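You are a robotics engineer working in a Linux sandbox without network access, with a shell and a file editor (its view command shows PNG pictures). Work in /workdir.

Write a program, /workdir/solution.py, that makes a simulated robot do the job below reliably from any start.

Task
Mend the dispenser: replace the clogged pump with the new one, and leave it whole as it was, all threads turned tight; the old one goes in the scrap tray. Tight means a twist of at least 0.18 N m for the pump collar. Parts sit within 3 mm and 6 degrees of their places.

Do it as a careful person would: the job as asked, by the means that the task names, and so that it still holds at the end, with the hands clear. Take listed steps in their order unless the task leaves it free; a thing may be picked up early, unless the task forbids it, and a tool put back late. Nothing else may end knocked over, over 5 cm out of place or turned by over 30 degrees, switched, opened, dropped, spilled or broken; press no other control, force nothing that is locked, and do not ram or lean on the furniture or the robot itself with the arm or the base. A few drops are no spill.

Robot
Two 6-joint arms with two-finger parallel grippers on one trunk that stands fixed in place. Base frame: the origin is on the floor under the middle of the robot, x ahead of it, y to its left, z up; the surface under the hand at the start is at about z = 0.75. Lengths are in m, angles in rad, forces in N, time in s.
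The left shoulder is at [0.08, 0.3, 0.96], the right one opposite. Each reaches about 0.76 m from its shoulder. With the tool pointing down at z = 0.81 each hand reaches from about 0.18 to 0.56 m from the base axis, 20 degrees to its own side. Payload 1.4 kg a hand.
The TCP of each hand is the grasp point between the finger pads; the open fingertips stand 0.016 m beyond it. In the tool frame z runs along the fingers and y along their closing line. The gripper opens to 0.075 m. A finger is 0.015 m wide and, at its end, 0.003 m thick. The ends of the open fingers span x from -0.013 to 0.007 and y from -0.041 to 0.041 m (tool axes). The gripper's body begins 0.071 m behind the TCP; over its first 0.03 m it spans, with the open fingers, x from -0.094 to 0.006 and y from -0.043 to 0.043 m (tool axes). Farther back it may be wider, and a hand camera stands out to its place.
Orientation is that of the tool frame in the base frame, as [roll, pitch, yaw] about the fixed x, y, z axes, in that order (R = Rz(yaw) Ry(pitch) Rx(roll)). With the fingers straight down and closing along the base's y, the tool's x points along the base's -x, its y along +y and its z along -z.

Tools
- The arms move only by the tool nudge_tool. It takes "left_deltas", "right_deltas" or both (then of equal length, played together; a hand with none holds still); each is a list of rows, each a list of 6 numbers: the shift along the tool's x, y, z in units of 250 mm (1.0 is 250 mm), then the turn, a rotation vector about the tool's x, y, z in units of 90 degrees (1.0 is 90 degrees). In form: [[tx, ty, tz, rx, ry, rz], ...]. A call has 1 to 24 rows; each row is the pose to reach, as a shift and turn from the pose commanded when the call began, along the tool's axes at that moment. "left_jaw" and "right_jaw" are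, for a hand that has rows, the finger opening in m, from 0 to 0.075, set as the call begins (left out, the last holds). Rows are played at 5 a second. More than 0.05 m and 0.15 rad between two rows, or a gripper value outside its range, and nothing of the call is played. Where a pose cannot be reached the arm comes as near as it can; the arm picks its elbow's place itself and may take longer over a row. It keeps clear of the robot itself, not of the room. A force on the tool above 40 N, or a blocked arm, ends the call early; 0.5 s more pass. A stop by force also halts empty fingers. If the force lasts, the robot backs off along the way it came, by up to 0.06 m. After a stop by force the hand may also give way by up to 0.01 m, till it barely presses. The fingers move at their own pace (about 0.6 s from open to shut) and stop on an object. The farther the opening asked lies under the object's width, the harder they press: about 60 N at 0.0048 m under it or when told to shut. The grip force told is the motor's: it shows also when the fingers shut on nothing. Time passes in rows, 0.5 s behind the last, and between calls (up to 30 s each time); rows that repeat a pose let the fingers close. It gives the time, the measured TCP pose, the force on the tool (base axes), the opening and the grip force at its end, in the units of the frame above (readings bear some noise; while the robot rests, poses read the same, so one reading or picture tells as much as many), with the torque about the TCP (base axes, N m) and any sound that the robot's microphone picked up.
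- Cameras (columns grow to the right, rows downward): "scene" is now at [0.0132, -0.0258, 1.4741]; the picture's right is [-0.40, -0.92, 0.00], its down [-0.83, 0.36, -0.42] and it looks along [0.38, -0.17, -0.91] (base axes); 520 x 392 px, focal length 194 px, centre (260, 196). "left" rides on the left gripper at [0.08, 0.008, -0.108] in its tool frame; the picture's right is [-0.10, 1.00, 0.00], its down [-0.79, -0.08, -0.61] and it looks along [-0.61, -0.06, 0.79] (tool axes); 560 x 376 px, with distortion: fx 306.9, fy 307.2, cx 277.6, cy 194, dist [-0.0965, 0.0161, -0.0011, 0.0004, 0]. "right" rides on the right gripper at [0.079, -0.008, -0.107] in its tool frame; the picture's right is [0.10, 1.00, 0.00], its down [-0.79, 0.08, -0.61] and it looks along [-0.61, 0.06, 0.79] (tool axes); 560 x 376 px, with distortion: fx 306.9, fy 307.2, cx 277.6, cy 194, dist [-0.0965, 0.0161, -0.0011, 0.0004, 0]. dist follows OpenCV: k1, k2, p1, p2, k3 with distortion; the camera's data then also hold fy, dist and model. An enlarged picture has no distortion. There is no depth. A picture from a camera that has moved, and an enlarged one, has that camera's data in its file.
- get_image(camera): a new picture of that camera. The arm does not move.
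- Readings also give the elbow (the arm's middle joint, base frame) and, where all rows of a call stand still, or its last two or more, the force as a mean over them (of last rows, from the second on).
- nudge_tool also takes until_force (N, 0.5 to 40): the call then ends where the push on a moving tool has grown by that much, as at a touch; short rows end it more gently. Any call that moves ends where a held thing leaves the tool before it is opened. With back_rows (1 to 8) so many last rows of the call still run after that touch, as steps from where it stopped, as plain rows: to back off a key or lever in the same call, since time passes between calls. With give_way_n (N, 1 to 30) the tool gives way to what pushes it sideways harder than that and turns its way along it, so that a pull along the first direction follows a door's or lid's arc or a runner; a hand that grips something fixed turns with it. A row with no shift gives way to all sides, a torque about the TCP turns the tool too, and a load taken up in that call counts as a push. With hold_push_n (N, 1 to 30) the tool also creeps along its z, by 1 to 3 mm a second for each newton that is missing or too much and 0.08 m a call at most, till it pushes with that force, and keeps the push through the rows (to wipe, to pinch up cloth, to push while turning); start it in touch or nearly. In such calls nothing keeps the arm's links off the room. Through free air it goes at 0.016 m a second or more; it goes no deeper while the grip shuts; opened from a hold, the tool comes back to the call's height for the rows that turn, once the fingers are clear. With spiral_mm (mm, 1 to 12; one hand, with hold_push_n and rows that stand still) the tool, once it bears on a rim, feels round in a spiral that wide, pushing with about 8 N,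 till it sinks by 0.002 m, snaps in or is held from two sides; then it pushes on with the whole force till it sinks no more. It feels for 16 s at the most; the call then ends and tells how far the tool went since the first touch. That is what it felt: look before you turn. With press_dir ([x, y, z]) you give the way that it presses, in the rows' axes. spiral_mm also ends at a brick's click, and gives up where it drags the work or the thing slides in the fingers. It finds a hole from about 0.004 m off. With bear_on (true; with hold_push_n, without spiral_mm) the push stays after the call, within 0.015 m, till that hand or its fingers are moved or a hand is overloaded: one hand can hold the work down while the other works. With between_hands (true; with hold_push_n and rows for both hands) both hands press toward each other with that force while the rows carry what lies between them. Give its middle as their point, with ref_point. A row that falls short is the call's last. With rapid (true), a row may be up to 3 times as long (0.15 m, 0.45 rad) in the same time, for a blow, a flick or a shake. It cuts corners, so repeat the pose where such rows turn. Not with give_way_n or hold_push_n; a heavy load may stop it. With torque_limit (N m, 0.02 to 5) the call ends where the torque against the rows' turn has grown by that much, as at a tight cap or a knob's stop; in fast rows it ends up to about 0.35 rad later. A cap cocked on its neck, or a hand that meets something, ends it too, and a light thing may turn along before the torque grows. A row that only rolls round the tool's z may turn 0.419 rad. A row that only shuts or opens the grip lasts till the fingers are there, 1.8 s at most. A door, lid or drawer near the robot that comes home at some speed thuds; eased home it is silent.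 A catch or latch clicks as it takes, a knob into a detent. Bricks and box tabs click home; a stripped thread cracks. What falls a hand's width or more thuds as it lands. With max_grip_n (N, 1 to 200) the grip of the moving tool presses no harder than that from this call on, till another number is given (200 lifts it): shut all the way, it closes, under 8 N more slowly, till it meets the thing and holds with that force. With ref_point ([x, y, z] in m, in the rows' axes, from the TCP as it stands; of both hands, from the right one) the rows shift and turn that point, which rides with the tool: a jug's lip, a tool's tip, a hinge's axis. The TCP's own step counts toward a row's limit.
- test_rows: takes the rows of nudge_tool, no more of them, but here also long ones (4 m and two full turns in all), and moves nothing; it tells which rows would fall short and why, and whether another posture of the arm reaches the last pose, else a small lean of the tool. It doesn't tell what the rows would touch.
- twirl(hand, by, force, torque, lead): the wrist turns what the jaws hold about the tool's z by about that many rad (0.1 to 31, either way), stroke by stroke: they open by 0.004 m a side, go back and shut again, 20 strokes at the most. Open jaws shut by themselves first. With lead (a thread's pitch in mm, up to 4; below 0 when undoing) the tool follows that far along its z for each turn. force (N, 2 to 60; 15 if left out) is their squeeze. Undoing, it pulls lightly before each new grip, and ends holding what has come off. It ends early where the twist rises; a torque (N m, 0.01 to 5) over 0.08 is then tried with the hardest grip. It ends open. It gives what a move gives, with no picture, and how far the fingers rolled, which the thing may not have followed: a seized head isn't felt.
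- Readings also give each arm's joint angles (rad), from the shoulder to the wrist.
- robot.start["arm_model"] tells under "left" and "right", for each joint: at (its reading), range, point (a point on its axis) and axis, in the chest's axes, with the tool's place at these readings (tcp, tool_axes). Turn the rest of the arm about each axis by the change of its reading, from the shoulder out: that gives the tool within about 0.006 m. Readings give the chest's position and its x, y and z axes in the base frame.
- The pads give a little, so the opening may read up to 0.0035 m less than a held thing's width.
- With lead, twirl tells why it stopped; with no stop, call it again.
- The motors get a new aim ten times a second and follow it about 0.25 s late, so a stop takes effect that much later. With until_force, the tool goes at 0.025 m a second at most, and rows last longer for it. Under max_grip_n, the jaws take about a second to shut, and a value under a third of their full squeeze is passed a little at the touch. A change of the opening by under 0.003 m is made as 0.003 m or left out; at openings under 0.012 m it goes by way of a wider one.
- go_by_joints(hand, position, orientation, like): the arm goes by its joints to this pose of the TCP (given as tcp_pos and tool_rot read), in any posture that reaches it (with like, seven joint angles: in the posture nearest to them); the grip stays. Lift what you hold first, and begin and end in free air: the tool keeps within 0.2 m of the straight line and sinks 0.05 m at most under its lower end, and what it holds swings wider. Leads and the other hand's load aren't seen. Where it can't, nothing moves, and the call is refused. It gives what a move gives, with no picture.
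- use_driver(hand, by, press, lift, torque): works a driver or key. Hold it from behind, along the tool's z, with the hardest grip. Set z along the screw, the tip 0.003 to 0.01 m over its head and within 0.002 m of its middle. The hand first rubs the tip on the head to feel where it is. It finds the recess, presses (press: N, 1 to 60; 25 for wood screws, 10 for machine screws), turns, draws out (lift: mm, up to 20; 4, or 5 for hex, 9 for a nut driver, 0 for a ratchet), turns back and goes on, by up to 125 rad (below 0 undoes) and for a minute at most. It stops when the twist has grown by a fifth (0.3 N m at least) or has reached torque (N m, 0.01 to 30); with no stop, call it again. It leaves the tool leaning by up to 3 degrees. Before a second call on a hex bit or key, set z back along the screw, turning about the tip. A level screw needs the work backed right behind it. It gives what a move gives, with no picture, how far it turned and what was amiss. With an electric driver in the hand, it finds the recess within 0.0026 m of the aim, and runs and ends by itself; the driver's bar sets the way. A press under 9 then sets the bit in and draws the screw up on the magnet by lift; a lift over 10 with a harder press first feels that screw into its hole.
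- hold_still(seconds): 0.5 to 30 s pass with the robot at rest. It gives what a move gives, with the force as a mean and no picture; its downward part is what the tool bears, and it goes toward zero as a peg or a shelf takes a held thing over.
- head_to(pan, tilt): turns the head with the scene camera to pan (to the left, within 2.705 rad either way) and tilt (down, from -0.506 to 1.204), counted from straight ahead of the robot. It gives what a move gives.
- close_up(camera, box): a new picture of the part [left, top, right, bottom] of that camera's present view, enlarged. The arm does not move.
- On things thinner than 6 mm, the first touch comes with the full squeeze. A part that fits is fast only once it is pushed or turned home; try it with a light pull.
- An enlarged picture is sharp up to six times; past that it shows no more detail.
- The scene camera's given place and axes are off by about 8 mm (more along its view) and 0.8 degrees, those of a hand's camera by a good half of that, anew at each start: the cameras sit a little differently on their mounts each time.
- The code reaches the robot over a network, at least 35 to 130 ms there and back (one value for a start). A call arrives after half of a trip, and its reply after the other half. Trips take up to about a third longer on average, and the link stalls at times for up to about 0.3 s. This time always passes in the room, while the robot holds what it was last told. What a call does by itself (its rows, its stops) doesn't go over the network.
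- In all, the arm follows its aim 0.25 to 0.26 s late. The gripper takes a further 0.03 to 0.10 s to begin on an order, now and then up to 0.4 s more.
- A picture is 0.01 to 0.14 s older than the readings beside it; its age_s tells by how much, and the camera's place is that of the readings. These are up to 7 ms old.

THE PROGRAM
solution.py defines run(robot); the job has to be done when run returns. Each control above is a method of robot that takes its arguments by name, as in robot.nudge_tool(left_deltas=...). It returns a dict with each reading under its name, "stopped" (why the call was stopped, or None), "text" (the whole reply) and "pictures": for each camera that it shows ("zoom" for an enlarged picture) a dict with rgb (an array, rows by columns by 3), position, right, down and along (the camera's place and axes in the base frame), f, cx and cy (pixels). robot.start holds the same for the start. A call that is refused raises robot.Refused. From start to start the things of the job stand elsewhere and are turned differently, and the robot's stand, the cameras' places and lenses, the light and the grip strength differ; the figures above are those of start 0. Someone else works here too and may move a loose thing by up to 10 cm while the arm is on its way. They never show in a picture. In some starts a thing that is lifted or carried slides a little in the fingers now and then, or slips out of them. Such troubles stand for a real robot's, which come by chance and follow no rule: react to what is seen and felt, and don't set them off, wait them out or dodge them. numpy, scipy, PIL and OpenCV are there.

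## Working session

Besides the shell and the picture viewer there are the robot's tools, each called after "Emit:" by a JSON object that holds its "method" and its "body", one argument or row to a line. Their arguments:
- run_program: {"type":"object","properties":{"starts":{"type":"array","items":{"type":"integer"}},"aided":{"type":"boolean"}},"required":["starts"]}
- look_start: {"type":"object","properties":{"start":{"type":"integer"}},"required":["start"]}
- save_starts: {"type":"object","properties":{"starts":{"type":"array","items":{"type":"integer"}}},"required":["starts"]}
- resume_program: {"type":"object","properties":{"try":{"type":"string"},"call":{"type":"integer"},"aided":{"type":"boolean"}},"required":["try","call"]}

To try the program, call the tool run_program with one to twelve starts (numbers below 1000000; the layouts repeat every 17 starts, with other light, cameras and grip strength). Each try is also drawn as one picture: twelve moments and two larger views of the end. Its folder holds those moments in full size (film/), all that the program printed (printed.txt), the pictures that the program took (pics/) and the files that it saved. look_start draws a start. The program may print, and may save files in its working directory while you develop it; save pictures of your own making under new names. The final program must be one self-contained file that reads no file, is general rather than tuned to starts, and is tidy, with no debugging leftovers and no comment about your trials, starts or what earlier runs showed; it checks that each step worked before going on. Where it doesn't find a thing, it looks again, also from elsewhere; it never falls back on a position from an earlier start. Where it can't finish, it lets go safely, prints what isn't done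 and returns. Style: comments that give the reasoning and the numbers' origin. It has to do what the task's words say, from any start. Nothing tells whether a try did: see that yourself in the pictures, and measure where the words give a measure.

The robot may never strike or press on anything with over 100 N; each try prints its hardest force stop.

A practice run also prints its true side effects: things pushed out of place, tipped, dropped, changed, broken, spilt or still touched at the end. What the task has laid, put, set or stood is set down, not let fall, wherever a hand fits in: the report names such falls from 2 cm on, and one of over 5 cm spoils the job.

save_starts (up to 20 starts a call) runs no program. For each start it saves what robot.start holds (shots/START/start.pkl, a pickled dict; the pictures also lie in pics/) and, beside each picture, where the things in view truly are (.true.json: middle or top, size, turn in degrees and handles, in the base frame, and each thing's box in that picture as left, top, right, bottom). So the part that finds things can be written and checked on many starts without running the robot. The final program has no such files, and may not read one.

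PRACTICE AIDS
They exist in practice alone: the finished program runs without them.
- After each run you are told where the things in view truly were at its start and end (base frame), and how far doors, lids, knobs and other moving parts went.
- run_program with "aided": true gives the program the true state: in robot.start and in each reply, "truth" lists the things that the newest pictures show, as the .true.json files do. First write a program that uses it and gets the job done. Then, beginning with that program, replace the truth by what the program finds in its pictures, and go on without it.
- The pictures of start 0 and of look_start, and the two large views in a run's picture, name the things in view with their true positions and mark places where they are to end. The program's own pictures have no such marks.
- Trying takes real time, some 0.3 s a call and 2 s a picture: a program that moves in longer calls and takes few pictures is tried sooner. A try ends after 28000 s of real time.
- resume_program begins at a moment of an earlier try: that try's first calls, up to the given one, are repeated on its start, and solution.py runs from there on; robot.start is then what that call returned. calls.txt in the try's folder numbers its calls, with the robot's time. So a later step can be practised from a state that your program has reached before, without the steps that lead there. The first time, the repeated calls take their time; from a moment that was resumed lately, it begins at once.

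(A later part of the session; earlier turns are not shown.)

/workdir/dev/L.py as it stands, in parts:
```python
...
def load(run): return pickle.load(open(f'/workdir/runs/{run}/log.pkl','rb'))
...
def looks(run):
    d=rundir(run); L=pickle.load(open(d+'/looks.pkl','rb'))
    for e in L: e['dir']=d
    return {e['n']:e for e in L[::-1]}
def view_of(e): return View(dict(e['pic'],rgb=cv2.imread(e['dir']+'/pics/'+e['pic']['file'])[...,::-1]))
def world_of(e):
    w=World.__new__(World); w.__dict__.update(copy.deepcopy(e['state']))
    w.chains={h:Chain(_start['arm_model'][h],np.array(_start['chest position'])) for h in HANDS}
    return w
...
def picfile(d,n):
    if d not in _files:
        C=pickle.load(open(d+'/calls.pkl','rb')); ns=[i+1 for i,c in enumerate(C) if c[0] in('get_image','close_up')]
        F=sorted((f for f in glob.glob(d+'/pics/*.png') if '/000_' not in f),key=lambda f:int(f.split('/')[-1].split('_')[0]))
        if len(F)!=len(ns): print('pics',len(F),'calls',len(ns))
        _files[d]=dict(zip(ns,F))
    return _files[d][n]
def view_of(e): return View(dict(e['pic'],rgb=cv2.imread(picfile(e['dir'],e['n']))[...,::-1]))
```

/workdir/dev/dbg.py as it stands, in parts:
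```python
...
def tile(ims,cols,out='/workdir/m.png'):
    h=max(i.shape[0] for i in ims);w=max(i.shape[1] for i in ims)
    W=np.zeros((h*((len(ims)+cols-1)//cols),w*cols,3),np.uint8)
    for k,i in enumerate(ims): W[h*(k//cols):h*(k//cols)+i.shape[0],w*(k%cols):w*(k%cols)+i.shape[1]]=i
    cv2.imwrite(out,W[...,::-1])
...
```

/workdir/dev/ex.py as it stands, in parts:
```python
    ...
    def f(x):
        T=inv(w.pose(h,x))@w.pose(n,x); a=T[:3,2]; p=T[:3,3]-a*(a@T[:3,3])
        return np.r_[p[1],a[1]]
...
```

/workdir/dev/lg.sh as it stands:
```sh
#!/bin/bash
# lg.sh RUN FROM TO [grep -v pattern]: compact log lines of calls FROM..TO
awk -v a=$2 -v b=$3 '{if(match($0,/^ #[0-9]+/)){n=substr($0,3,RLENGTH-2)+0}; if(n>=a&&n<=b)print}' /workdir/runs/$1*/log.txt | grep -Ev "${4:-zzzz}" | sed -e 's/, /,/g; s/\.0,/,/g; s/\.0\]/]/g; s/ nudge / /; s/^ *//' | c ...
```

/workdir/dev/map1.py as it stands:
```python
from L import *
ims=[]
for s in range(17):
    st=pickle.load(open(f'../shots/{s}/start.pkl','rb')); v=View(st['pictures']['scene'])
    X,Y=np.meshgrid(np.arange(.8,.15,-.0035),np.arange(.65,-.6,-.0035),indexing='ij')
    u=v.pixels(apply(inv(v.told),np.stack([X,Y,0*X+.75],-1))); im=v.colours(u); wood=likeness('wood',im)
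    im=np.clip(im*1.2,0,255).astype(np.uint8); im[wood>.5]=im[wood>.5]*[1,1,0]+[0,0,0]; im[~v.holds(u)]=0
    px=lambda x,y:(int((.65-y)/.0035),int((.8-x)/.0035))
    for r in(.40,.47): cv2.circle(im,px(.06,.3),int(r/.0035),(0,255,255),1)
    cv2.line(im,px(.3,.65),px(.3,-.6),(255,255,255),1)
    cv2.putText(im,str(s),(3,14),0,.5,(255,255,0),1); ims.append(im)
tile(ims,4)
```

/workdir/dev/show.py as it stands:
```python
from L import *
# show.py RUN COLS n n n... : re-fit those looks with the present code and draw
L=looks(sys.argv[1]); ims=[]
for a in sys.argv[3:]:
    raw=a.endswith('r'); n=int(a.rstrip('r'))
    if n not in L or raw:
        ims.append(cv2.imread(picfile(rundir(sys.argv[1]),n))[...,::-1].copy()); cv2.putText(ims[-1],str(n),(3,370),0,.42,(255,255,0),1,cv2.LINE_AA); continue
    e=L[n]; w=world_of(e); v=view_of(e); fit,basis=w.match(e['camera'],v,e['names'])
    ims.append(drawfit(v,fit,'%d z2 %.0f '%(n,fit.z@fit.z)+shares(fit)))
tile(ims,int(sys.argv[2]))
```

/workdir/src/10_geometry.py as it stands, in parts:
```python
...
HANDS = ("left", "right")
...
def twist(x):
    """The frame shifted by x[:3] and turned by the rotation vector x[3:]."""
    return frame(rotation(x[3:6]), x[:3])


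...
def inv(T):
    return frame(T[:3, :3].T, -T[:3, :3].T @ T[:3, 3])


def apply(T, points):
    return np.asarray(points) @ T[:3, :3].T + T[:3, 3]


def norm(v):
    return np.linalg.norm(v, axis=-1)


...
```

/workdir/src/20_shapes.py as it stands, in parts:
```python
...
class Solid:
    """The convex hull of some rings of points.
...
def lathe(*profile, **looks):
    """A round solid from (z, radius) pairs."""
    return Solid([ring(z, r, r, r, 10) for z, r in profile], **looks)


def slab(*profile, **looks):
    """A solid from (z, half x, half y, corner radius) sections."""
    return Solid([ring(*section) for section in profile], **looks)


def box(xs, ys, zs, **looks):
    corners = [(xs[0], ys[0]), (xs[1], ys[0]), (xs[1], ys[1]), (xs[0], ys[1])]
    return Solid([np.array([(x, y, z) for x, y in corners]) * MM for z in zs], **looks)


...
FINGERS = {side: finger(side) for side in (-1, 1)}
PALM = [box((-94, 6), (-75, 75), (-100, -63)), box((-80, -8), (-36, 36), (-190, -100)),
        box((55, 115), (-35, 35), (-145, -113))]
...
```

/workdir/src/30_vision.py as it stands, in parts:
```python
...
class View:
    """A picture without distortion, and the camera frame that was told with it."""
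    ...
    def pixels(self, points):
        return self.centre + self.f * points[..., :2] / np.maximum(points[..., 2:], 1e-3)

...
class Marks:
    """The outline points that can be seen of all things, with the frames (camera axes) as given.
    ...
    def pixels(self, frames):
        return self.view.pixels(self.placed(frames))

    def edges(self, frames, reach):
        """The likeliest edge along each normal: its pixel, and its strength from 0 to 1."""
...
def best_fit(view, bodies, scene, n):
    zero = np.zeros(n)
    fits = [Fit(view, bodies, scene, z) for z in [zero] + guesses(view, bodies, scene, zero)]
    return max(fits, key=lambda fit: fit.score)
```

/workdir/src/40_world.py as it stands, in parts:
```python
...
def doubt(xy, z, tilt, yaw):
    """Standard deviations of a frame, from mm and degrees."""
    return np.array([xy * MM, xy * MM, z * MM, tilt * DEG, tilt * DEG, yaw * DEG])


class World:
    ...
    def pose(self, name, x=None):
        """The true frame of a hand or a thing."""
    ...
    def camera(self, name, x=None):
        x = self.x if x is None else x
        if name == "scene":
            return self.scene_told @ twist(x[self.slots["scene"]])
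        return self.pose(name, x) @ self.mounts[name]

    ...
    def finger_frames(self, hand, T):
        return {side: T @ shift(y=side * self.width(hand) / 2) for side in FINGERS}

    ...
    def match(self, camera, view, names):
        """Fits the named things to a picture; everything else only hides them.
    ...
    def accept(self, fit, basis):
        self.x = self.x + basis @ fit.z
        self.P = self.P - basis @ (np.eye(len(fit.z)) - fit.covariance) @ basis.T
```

View /workdir/start0/pics/000_scene.png

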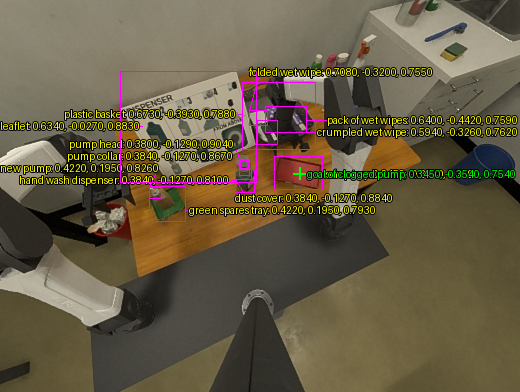

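```bash
cd /workdir/dev && python3 show.py 014 3 224r 229r 244r 246r 251r 252r 258r 261r 263r 265r 267r 268r && echo ok
```

```text
ok
```

View /workdir/m.png

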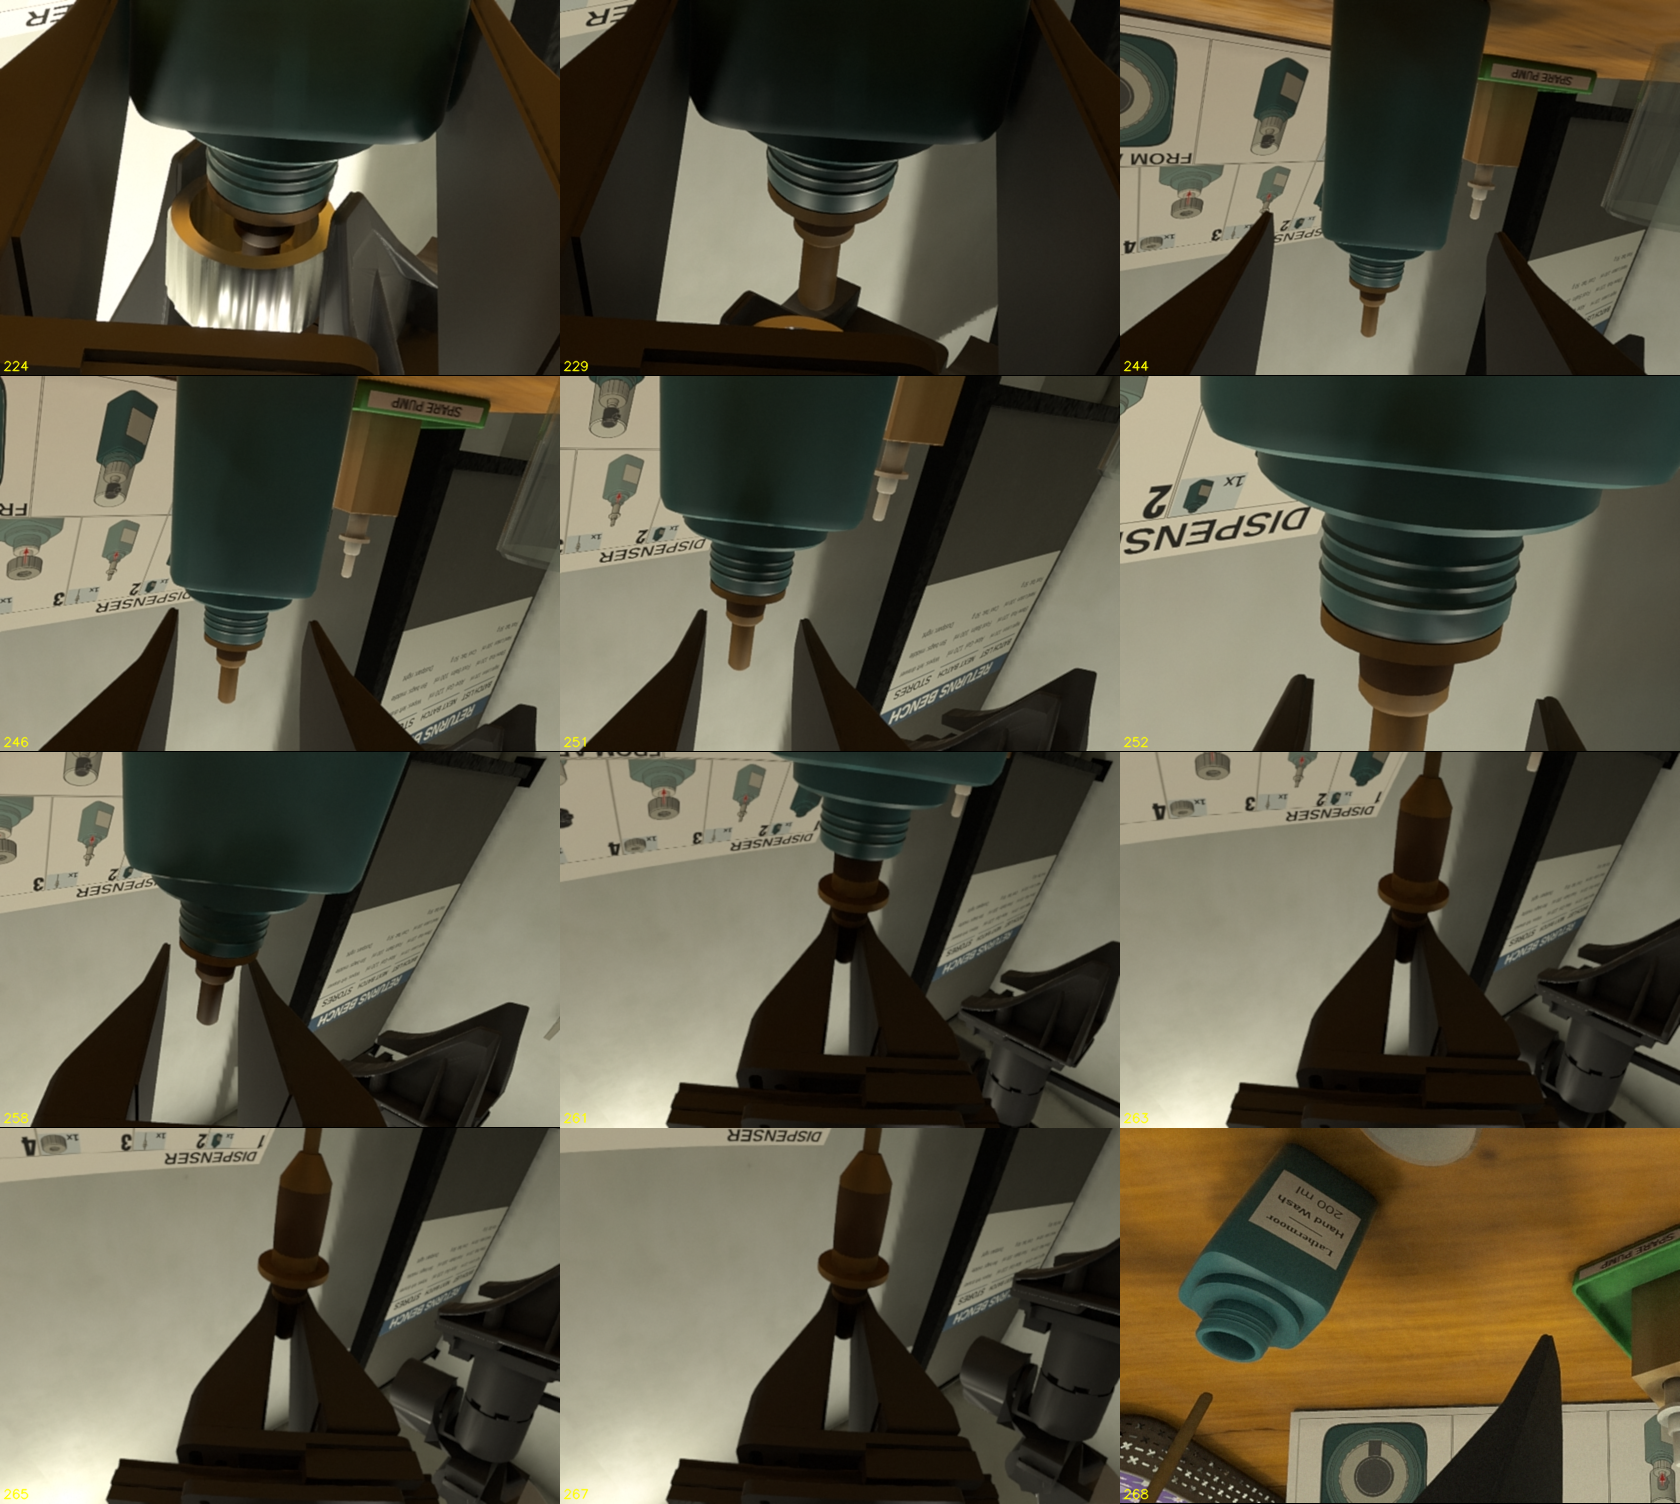

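```bash
cd /workdir/dev && python3 show.py 014 3 227r 228r 234r 236r 279r 282r 289r 291r 292r 299r 303r 307r && echo ok
```

```text
ok
```

View /workdir/m.png

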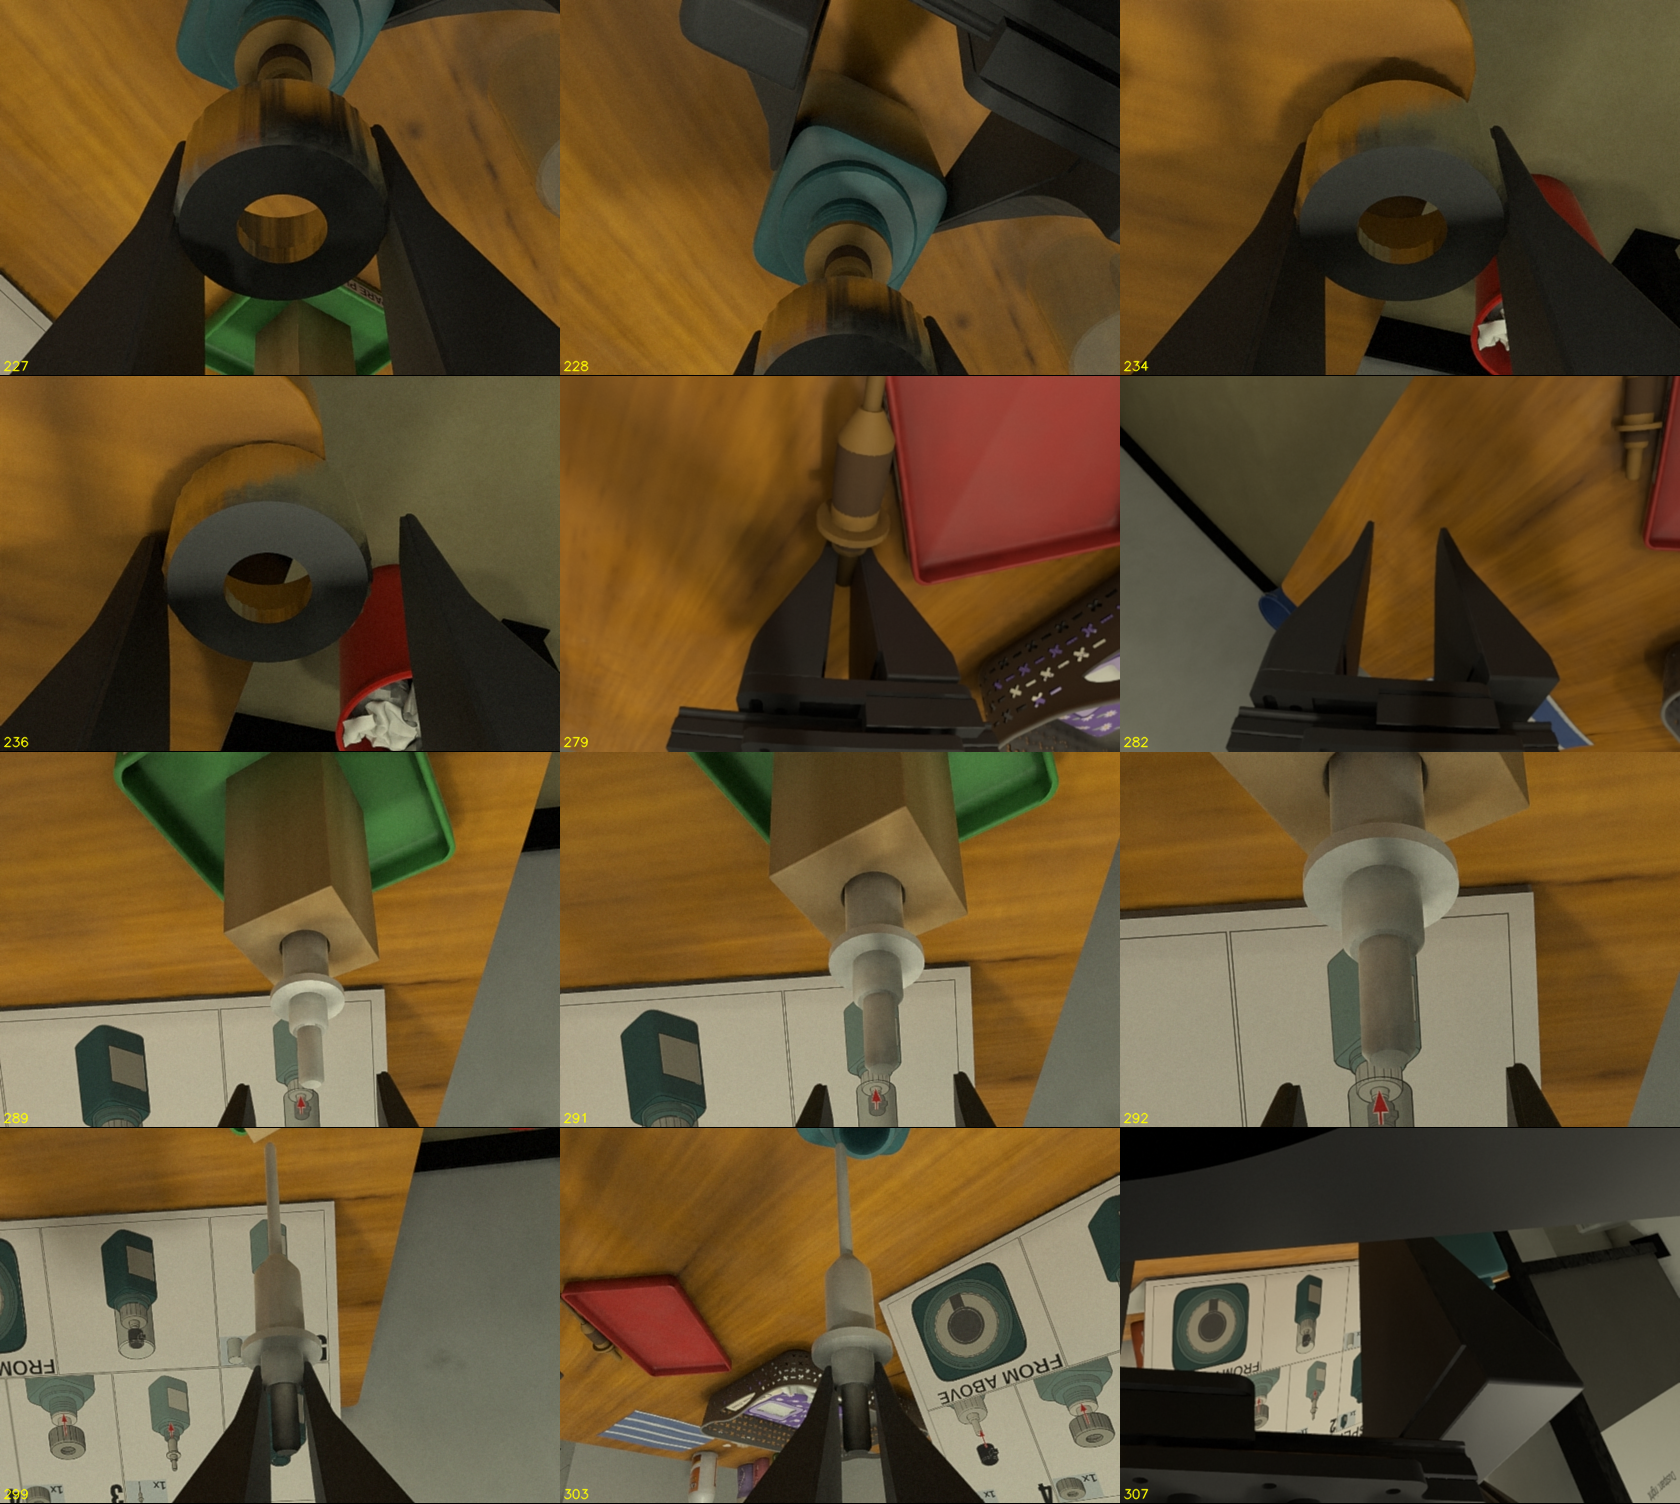

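```bash
cd /workdir/dev && ./lg.sh 014 256 283 | cut -c1-260; cat > sf.py <<'EOF'
from L import *
from scipy.optimize import least_squares
def polydist(P,pts):
    """signed distance of pts to closed convex polygon P"""
    c=P.astype(np.float32).reshape(-1,1,2)
    return np.array([-cv2.pointPolygonTest(c,(float(a),float(b)),True) for a,b in pts])
def shapefit(items,make,p0,sig,reaches=(5,4,3,2,2),prior=doubt(3,3,2,2),draw=True):
    """items: (view, T camera<-thing, screens). make(p)->solids"""
    keys=list(sig); p=dict(p0); X=[np.zeros(6) for _ in items]
    for reach in reaches:
        data=[]; S=make(p)
        for (v,T,scr),x in zip(items,X):
            fr={'a':T@twist(x)}; m=Marks(v,{'a':S},fr,scr,gap=3); e,s=m.edges(fr,reach)
            idx=np.array([[k for k,q in enumerate(S) if q is so][0] for so in m.solid]); ok=s>.2
            loop=np.full(len(idx),-1)
            for i in np.where(m.crease)[0]:
                so=m.solid[i]; loop[i]=np.argmin([norm(so.points[l]-m.points[i]).min() for l in so.loops])
            data.append((e[ok],s[ok],idx[ok],loop[ok]))
        def res(u):
            q=dict(p0); q.update({k:p0[k]+sig[k]*u[i] for i,k in enumerate(keys)}); S=make(q); out=[u]
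            for j,((v,T,scr),(e,s,idx,loop)) in enumerate(zip(items,data)):
                Tx=T@twist(prior*u[len(keys)+6*j:][:6])
                for k,l in sorted(set(zip(idx,loop))):
                    px=v.pixels(apply(Tx,S[k].points)); P=cv2.convexHull(px.astype(np.float32))[:,0] if l<0 else px[S[k].loops[l]]
                    w=(idx==k)&(loop==l); d=polydist(P,e[w]); c=max(reach/3,.7)
                    out.append(s[w]*np.sign(d)*c*np.sqrt(np.log1p((d/c)**2))/1.5)
            return np.concatenate(out)
        u0=np.r_[[(p[k]-p0[k])/sig[k] for k in keys],np.concatenate([x/prior for x in X])]
        def jac(u):
            r=res(u); return np.stack([(res(u+.02*e)-r)/.02 for e in np.eye(len(u))],-1)
        r=least_squares(res,u0,jac,max_nfev=5); u=r.x
        p.update({k:p0[k]+sig[k]*u[i] for i,k in enumerate(keys)}); X=[prior*u[len(keys)+6*j:][:6] for j in range(len(items))]
    C=np.linalg.inv(r.jac.T@r.jac)
    print(' '.join('%s=%.2f(%.2f)'%(k,p[k],sig[k]*C[i,i]**.5) for i,k in enumerate(keys)))
    ims=[]
    for (v,T,scr),x in zip(items,X):
        fr={'a':T@twist(x)}; m=Marks(v,{'a':make(p)},fr,scr,gap=4); im=v.rgb.copy()
        for a in m.pixels(fr): im[int(round(a[1])),int(round(a[0]))]=(0,255,0)
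        ims.append(im)
    return p,X,ims
def screens_of(w,cam):
    eye=inv(w.camera(cam)); fixed=[]
    for hand in HANDS:
        T=eye@w.pose(hand); fixed+=[(s,T) for s in PALM[:1]]
        fixed+=[(s,F) for side,F in w.finger_frames(hand,T).items() for s in FINGERS[side]]
    return fixed
def item(run,n,name,names=None):
    e=looks(run)[n]; w=world_of(e); v=view_of(e); fit,b=w.match(e['camera'],v,names or e['names']); w.accept(fit,b)
    return v,inv(w.camera(e['camera']))@w.pose(name),screens_of(w,e['camera'])
EOF
python3 show.py 014 3 244 246 251 288 289 291 295 299 228 && echo ok
```

```text
#256 t277 r 1x[-4.6,-0.6,-0.1,0.2,-0.3,-0.2]  p [349.2,66.8,891.4] F [0.2,1,-3.9] Mz 0.01 w 29.6 g 0 
#257 t278 r 1x[0.9,-0.6,-3.5,0.3,-0.1,0.1]  p [347.5,63.3,889.6] F [1.2,1.4,-0.2] Mz 0.0 w 29.6 g 0 
#258 look right x1.1 z2 3 bottle 0.75/133 old pump 0.72/58
#259 t281 r 1x[0,0,0,0,0,0] {'max_grip_n': 15,'right_jaw': 0.0} p [348.7,63.3,891.8] F [-0.2,-0.2,-0.4] Mz -0.04 w 7.2 g 22 
#260 t282 r 3x[-26.6,3.3,13.3,-0.3,0.1,-0.6]  p [357.1,71.3,910.3] F [-1.3,-1.1,-1.4] Mz -0.01 w 7.2 g 22 
= old pump est [354.1,68.8,789.6] yaw -145 tilt 1.7 TRUE(#261) [0.349,0.077,0.857] z [0.788,0.926] yaw -143.0 tilt 3
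= bottle est [346.9,64.9,750] yaw -145 tilt 0.1 TRUE(#261) [0.345,0.074,0.812] z [0.75,0.874] yaw -144.0 tilt 3
#262 t284 r 5x[-42.1,2.2,8,0.1,-1.5,0.1]  p [362.9,76.9,949.9] F [-1.1,0,-2.5] Mz 0.0 w 7.2 g 22 
= old pump est [362.2,75.4,829.2] yaw -145 tilt 0.7 TRUE(#263) [0.355,0.083,0.896] z [0.828,0.965] yaw -143.0 tilt 2
= bottle est [346.9,64.9,750] yaw -145 tilt 0.1 TRUE(#263) [0.348,0.077,0.811] z [0.75,0.872] yaw -144.0 tilt 1
#264 t285 r 4x[-37,1,-2.4,0.3,-0.4,0.4]  p [362.1,76.2,990.6] F [1.2,0.6,-2.5] Mz 0.01 w 7.2 g 22 
= old pump est [362.4,76.9,869.8] yaw -145 tilt 0.5 TRUE(#265) [0.355,0.082,0.936] z [0.868,1.005] yaw -143.0 tilt 1
= bottle est [346.9,64.9,750] yaw -145 tilt 0.1 TRUE(#265) [0.348,0.077,0.81] z [0.75,0.871] yaw -144.0 tilt 0
#266 t286 r 3x[-27.1,1,-6.2,0.1,0.6,-0.1]  p [358.5,72.3,1020.2] F [0,1.6,-3] Mz 0.0 w 7.2 g 23 
= old pump est [358.8,73.1,899.4] yaw -146 tilt 0.5 TRUE(#267) [0.351,0.078,0.965] z [0.897,1.034] yaw -144.0 tilt 1
= bottle est [346.9,64.9,750] yaw -145 tilt 0.1 TRUE(#267) [0.348,0.077,0.81] z [0.75,0.871] yaw -144.0 tilt 0
#269 t288 r 6x[-54,-108.7,-91.8,-0.2,0.2,-0.5]  p [344.3,-68.1,1074.9] F [1.4,2.6,-0.5] Mz -0.08 w 7.2 g 22 
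#270 t292 r 16x[79.9,-321.9,-226.3,100.8,62.3,33.6]  p [334.9,-454.2,984.4] F [-3.9,0.7,-2.4] Mz 0.01 w 7.2 g 22 
#271 look right x1.3 z2 6 scrap 0.81/36
#272 t294 r 7x[88.6,59.3,163.3,-18,29.7,15.3]  p [324.6,-467,790.8] F [-1,1.3,0.4] Mz -0.04 w 7.2 g 22 
#273 look right x1.2 z2 6 scrap 0.75/56
#274 t296 r 3x[24.3,70.6,42.1,-0.8,8.1,-10]  p [375.8,-424,766.2] F [-6,-1.3,10.6] Mz -0.05 w 7.2 g 22 
#275 t297 r 1x[2.1,26.6,-8.3,-1.1,-4.8,-5.1]  p [379,-420.3,766.5] F [-5.6,-2.5,9.3] Mz 0.0 w 7.2 g 21 
#276 t298 r 1x[-2.2,22.2,-9.8,-5.6,-3.4,0.9]  p [406.1,-404.5,767.1] F [0.3,-1.2,2.8] Mz 0.05 w 7.2 g 22 
#277 t298 r 1x[-1.5,-4.3,-23.8,1.7,-0.4,2.4]  p [414.2,-406.4,782.7] F [0.6,-1,-0.4] Mz 0.02 w 7.2 g 21 
#278 t300 r 7x[2.7,-25.9,-0.2,3.1,2.4,1.1]  p [398.9,-415.1,783.6] F [0.8,-0.6,-0.1] Mz -0.03 w 7.2 g 21 
= old pump est [341.3,-309,783.5] yaw -167 tilt 89.7 TRUE(#279) [0.376,-0.365,0.795] z [0.769,0.822] yaw -106.0 tilt 99
#280 t301 r 1x[0,0,0,0,0,0] {'right_jaw': 0.03} p [397.5,-414.5,783] F [0.2,-0.7,-0.1] Mz 0.02 w 30.0 g 0 
#281 t303 r 6x[-2.9,-90.4,-138.9,27.9,-3.5,-0.4]  p [318.3,-460.5,920] F [-1.2,1.3,-1.5] Mz -0.01 w 30.0 g 0 
= old pump est [339.9,-308.3,783.4] yaw -148 tilt 90.0 TRUE(#282) [0.349,-0.349,0.76] z [0.737,0.783] yaw -158.0 tilt 84
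#283 t306 r 17x[441.2,143.6,49.9,-82.1,-38.9,-95.1] {'right_jaw': 0.075} p [232.6,-145.7,823.1] F [0.9,0.3,1] Mz -0.02 w 74.9 g 0 right hand out of reach,approached as far as the arm can: row 13 (row 13: the arm would meet the robot's body; short by 0.01 m and
ok
```

View /workdir/m.png

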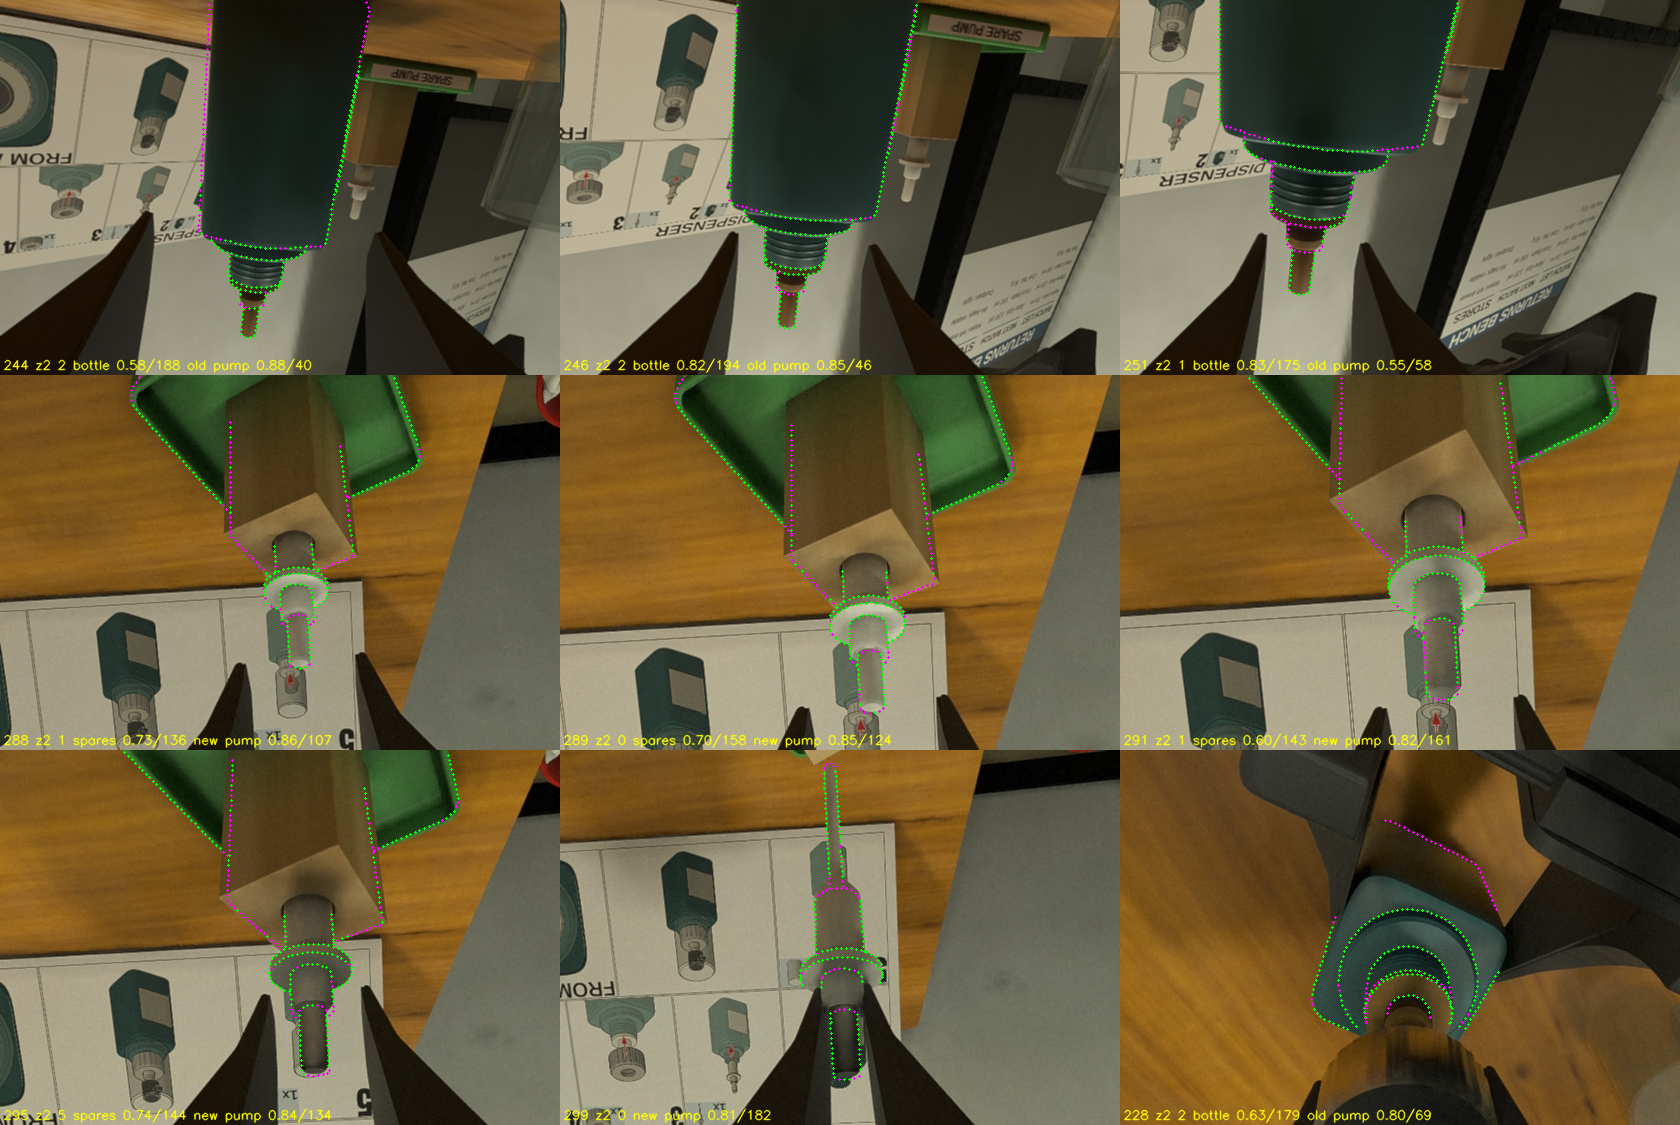

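```bash
cd /workdir/dev && cat > s1.py <<'EOF'
from sf import *
def pumpS(p): return [lathe((0,p['rt']),(p['zc'],p['rt'])), lathe((p['zc'],p['rc']),(p['zb'],p['rb']),(100,p['rb'])),
   lathe((100,13.5),(p['zf'],13.5),creases=[1]), lathe((p['zf'],p['ro']),(p['zo'],p['ro']),(p['zo2'],p['ro2'])), lathe((p['zo2'],p['rs']),(p['zs'],p['rs']),(136,p['rs2']))]
pp=dict(rt=2.4,zc=64,rc=3,zb=73,rb=8,zf=103,ro=6.5,zo=113,zo2=116,ro2=4.5,rs=4.1,zs=134,rs2=3.2)
ps=dict(rt=.5,zc=3,rc=1,zb=3,rb=.5,zf=1,ro=.5,zo=2,zo2=2,ro2=1,rs=.5,zs=1,rs2=1)
its=[item('014',299,'new pump'),item('014',303,'new pump',['new pump'])]
e=looks('014')[258]; w=world_of(e); fit,b=w.match('right',view_of(e),e['names']); w.accept(fit,b)
T=inv(w.camera('right'))@w.pose('old pump'); w.readings['right_width']=.0072; scr=screens_of(w,'right')
for n in(265,267):
    v=View(dict(e['pic'],rgb=cv2.imread(picfile(e['dir'],n))[...,::-1])) if 0 else None
    J=json.load(open(picfile(e['dir'],n).replace('.png','.json')))
    pic=dict(_start['pictures']['right'],rgb=cv2.imread(picfile(e['dir'],n))[...,::-1]); v=View(pic)
    f=best_fit(v,{'a':pumpS(pp)},lambda z:({'a':T@twist(z*doubt(3,3,3,.1))},scr),6); its.append((v,T@twist(f.z*doubt(3,3,3,.1)),scr))
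pp,X,ims=shapefit(its,pumpS,pp,ps)
def sp(p): 
    S=pumpS({**pp,**p}); 
    for s in S: s.points=s.points+[0,0,.008]
    S=[Solid([s.points]) for s in S]
    return S+[slab((0,p['a0'],p['a0'],8),(p['h'],55,55,p['r']),colour='green'),box((-p['b'],p['b']),(-p['b'],p['b']),(3,86),creases=[1])]
its=[item('014',n,'spares') for n in(288,289,291,295)]
p,X,im2=shapefit(its,sp,{**pp,**dict(a0=51.4,h=14.5,r=10,b=21.5)},dict(a0=1,h=1,r=1,b=2,zf=1,ro=.5,zo=2,zo2=2,ro2=1,rs=.5,zs=1,rs2=1))
def bt(p):
    S=[Solid([s.points+[0,0,.021]]) for s in pumpS({**pp,**p})[2:]]
    return S+[slab((0, 27, 27, 7.3), (2, 29, 29, 9.3), (p['z1'], 29, 29, p['rr']), (p['z2'],p['s2'],p['s2'],p['r2']), colour="teal"),lathe((95,p['r3']),(p['z3'],p['r3']),(p['z3']+1,p['r3']-1)),lathe((102,p['rn']),(121,p['rn']))]
its=[item('014',n,'bottle') for n in(228,244,246,251,258)]
p,X,im3=shapefit(its,bt,{**pp,**dict(z1=91.8,rr=9.3,z2=95,s2=27.2,r2=20,r3=23.9,z3=101,rn=13)},dict(z1=1,rr=1,z2=1,s2=1,r2=4,r3=.5,z3=1,rn=1,zf=1,ro=.5,zo=2,zo2=2,ro2=1,rs=.5,zs=1,rs2=1))
tile([ims[0],ims[2],im2[2],im3[0],im3[2],im3[3]],3)
EOF
time python3 s1.py
```

```text
Traceback (most recent call last):
  File "/workdir/dev/s1.py", line 12, in <module>
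    pic=dict(_start['pictures']['right'],rgb=cv2.imread(picfile(e['dir'],n))[...,::-1]); v=View(pic)
             ^^^^^^
NameError: name '_start' is not defined

real	0m0.986s
user	0m1.311s
sys	0m0.093s
```

```bash
cd /workdir/dev && sed -i 's/_start/start0/g' L.py s1.py && time python3 s1.py
```

```text
rt=2.49(0.06) zc=62.08(0.31) rc=3.64(0.21) zb=70.09(0.30) rb=8.58(0.06) zf=103.08(0.15) ro=7.09(0.14) zo=113.28(0.49) zo2=114.36(0.23) ro2=5.94(0.62) rs=4.31(0.07) zs=134.18(0.43) rs2=2.97(0.43)
a0=51.42(0.97) h=16.48(0.27) r=8.36(0.47) b=21.86(0.05) zf=103.29(0.13) ro=6.92(0.08) zo=113.77(0.45) zo2=115.23(0.22) ro2=5.92(0.30) rs=4.36(0.06) zs=134.54(0.58) rs2=3.57(0.29)
z1=92.66(0.41) rr=10.76(0.55) z2=95.09(0.30) s2=27.86(0.39) r2=14.19(1.41) r3=23.80(0.13) z3=101.61(0.18) rn=14.12(0.10) zf=103.44(0.14) ro=7.16(0.11) zo=113.12(0.60) zo2=115.46(0.37) ro2=5.78(0.44) rs=4.33(0.07) zs=134.56(0.47) rs2=3.23(0.42)
real	0m21.664s
user	0m26.866s
sys	0m0.226s
```

View /workdir/m.png

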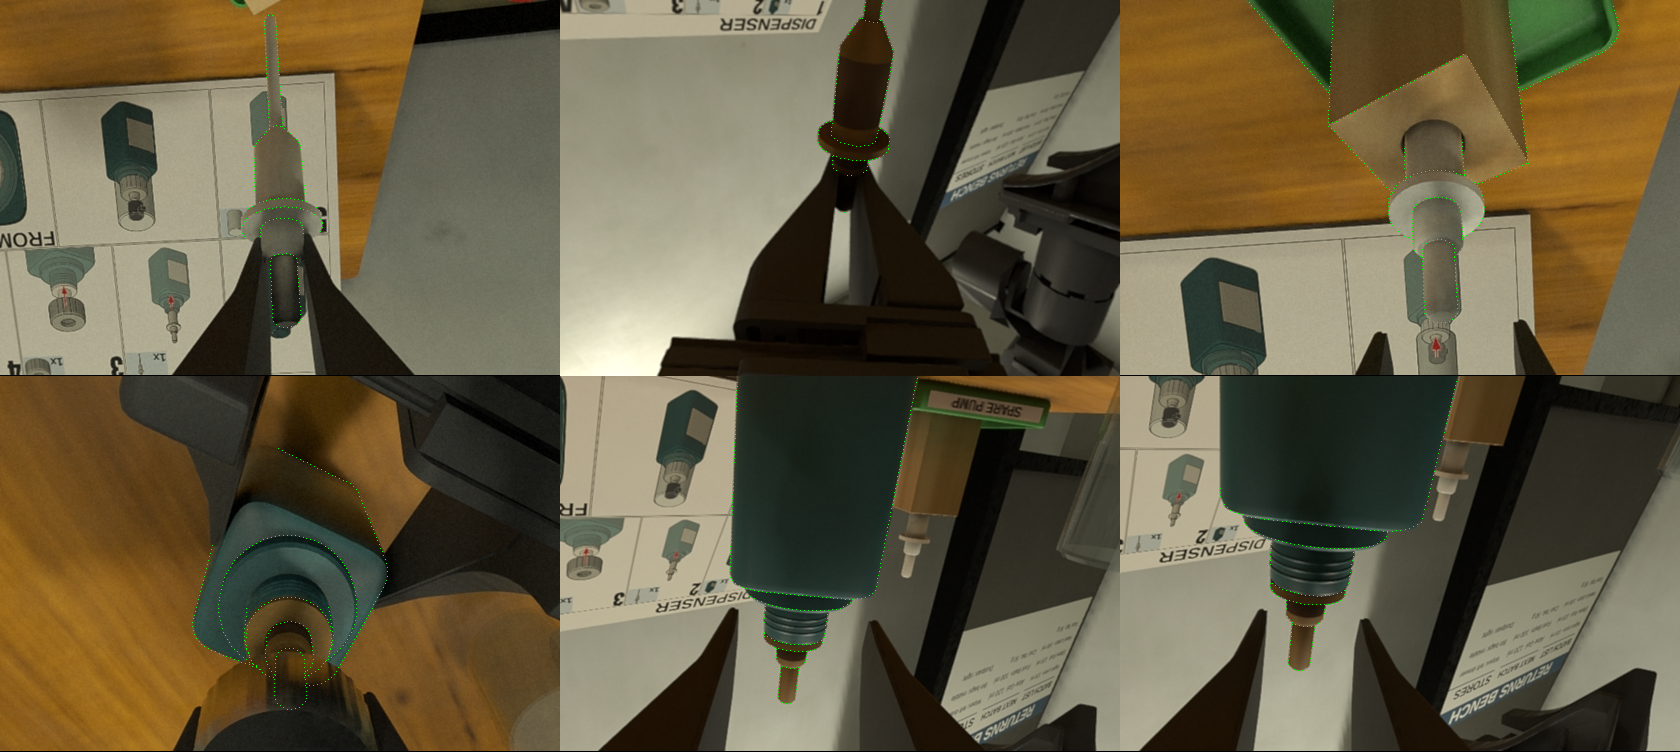

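```bash
cd /workdir
cd dev && python3 map1.py && python3 - <<'EOF'
import json
for s in range(17):
    T=json.load(open(f'/workdir/shots/{s}/pics/000_scene.true.json'))['things']
    o=[]
    for t in T:
        if t['name'] in('new pump','pump head','pump collar','dust cover','disp scrap') or 'yaw' not in t: continue
        o.append('%s(%.2f,%.2f,%d,h%.2f)'%(t['name'].split()[-1][:5],t['centre'][0],t['centre'][1],t['yaw'],t['foot_top_z'][1]-.75))
    print(s,' '.join(o))
EOF
```

```text
0 dispe(0.38,-0.13,-57,h0.12) tray(0.34,-0.35,-127,h0.02) tray(0.42,0.20,-82,h0.09) baske(0.67,-0.39,-90,h0.08) leafl(0.63,-0.03,-85,h0.26)
1 dispe(0.41,0.03,-51,h0.12) tray(0.43,-0.36,-69,h0.02) tray(0.49,0.33,-56,h0.09) baske(0.77,-0.29,-90,h0.08) leafl(0.75,0.09,-85,h0.26)
2 dispe(0.46,0.17,-164,h0.12) pump(0.46,0.17,-164,h0.16) tray(0.45,0.33,-67,h0.09) tray(0.37,-0.29,-105,h0.02) baske(0.72,-0.29,-90,h0.08) leafl(0.72,0.16,-90,h0.26)
3 dispe(0.43,-0.13,-73,h0.12) pump(0.43,-0.13,-73,h0.16) tray(0.48,-0.40,-74,h0.02) tray(0.55,0.21,-64,h0.09) baske(0.77,-0.39,-90,h0.08) leafl(0.75,0.03,-93,h0.26)
4 dispe(0.50,0.14,-47,h0.12) pump(0.50,0.14,-47,h0.16) tray(0.51,0.40,-125,h0.09) tray(0.45,-0.18,-101,h0.02) leafl(0.72,0.23,-88,h0.26) baske(0.77,-0.24,-90,h0.08)
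5 dispe(0.43,0.19,-123,h0.12) pump(0.43,0.19,-123,h0.16) tray(0.48,0.35,-76,h0.09) tray(0.46,-0.27,-91,h0.02) leafl(0.69,0.12,-87,h0.26) baske(0.72,-0.29,-90,h0.08)
6 dispe(0.41,0.05,-99,h0.12) tray(0.45,0.29,-67,h0.09) tray(0.37,-0.37,-59,h0.02) leafl(0.68,0.12,-93,h0.26) baske(0.72,-0.34,-90,h0.08)
7 dispe(0.30,0.17,-66,h0.12) tray(0.40,0.39,-59,h0.09) tray(0.35,-0.18,-85,h0.02) leafl(0.65,0.22,-92,h0.26) baske(0.67,-0.24,-90,h0.08) bottl(0.80,0.17,-94,h0.13)
8 dispe(0.34,-0.07,-81,h0.12) tray(0.33,-0.36,-88,h0.02) tray(0.41,0.17,-57,h0.09) baske(0.67,-0.39,-90,h0.08) leafl(0.64,0.09,-84,h0.26)
9 dispe(0.51,0.11,-49,h0.12) pump(0.51,0.11,-49,h0.16) tray(0.49,-0.33,-81,h0.02) tray(0.55,0.34,-94,h0.09) leafl(0.76,0.21,-89,h0.26) baske(0.82,-0.29,-90,h0.08)
10 dispe(0.46,0.23,-67,h0.12) tray(0.47,-0.29,-64,h0.02) tray(0.58,0.31,-84,h0.09) baske(0.77,-0.24,-90,h0.08)
11 dispe(0.53,0.24,-48,h0.12) pump(0.53,0.24,-48,h0.16) tray(0.41,-0.30,-118,h0.02) tray(0.50,0.40,-96,h0.09) leafl(0.70,0.13,-93,h0.26) baske(0.72,-0.24,-90,h0.08)
12 dispe(0.42,-0.10,-54,h0.12) tray(0.39,0.19,-77,h0.09) tray(0.38,-0.46,-99,h0.02) baske(0.67,-0.39,-90,h0.08) leafl(0.65,0.02,-90,h0.26)
13 dispe(0.49,0.08,-160,h0.12) tray(0.37,-0.33,-84,h0.02) tray(0.49,0.29,-67,h0.09) baske(0.72,-0.34,-90,h0.08) leafl(0.71,0.03,-91,h0.26)
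14 dispe(0.45,0.20,-114,h0.12) tray(0.33,-0.27,-120,h0.02) tray(0.42,0.35,-80,h0.09) baske(0.67,-0.24,-90,h0.08) leafl(0.61,0.16,-90,h0.26)
15 dispe(0.39,0.18,-31,h0.12) pump(0.39,0.18,-31,h0.16) tray(0.43,-0.23,-79,h0.02) tray(0.47,0.45,-74,h0.09) leafl(0.68,0.18,-86,h0.26) baske(0.72,-0.19,-90,h0.08)
16 dispe(0.36,0.16,-74,h0.12) pump(0.36,0.16,-74,h0.16) tray(0.43,0.30,-56,h0.09) tray(0.38,-0.27,-72,h0.02) leafl(0.62,0.11,-90,h0.26) baske(0.67,-0.34,-90,h0.08)
```

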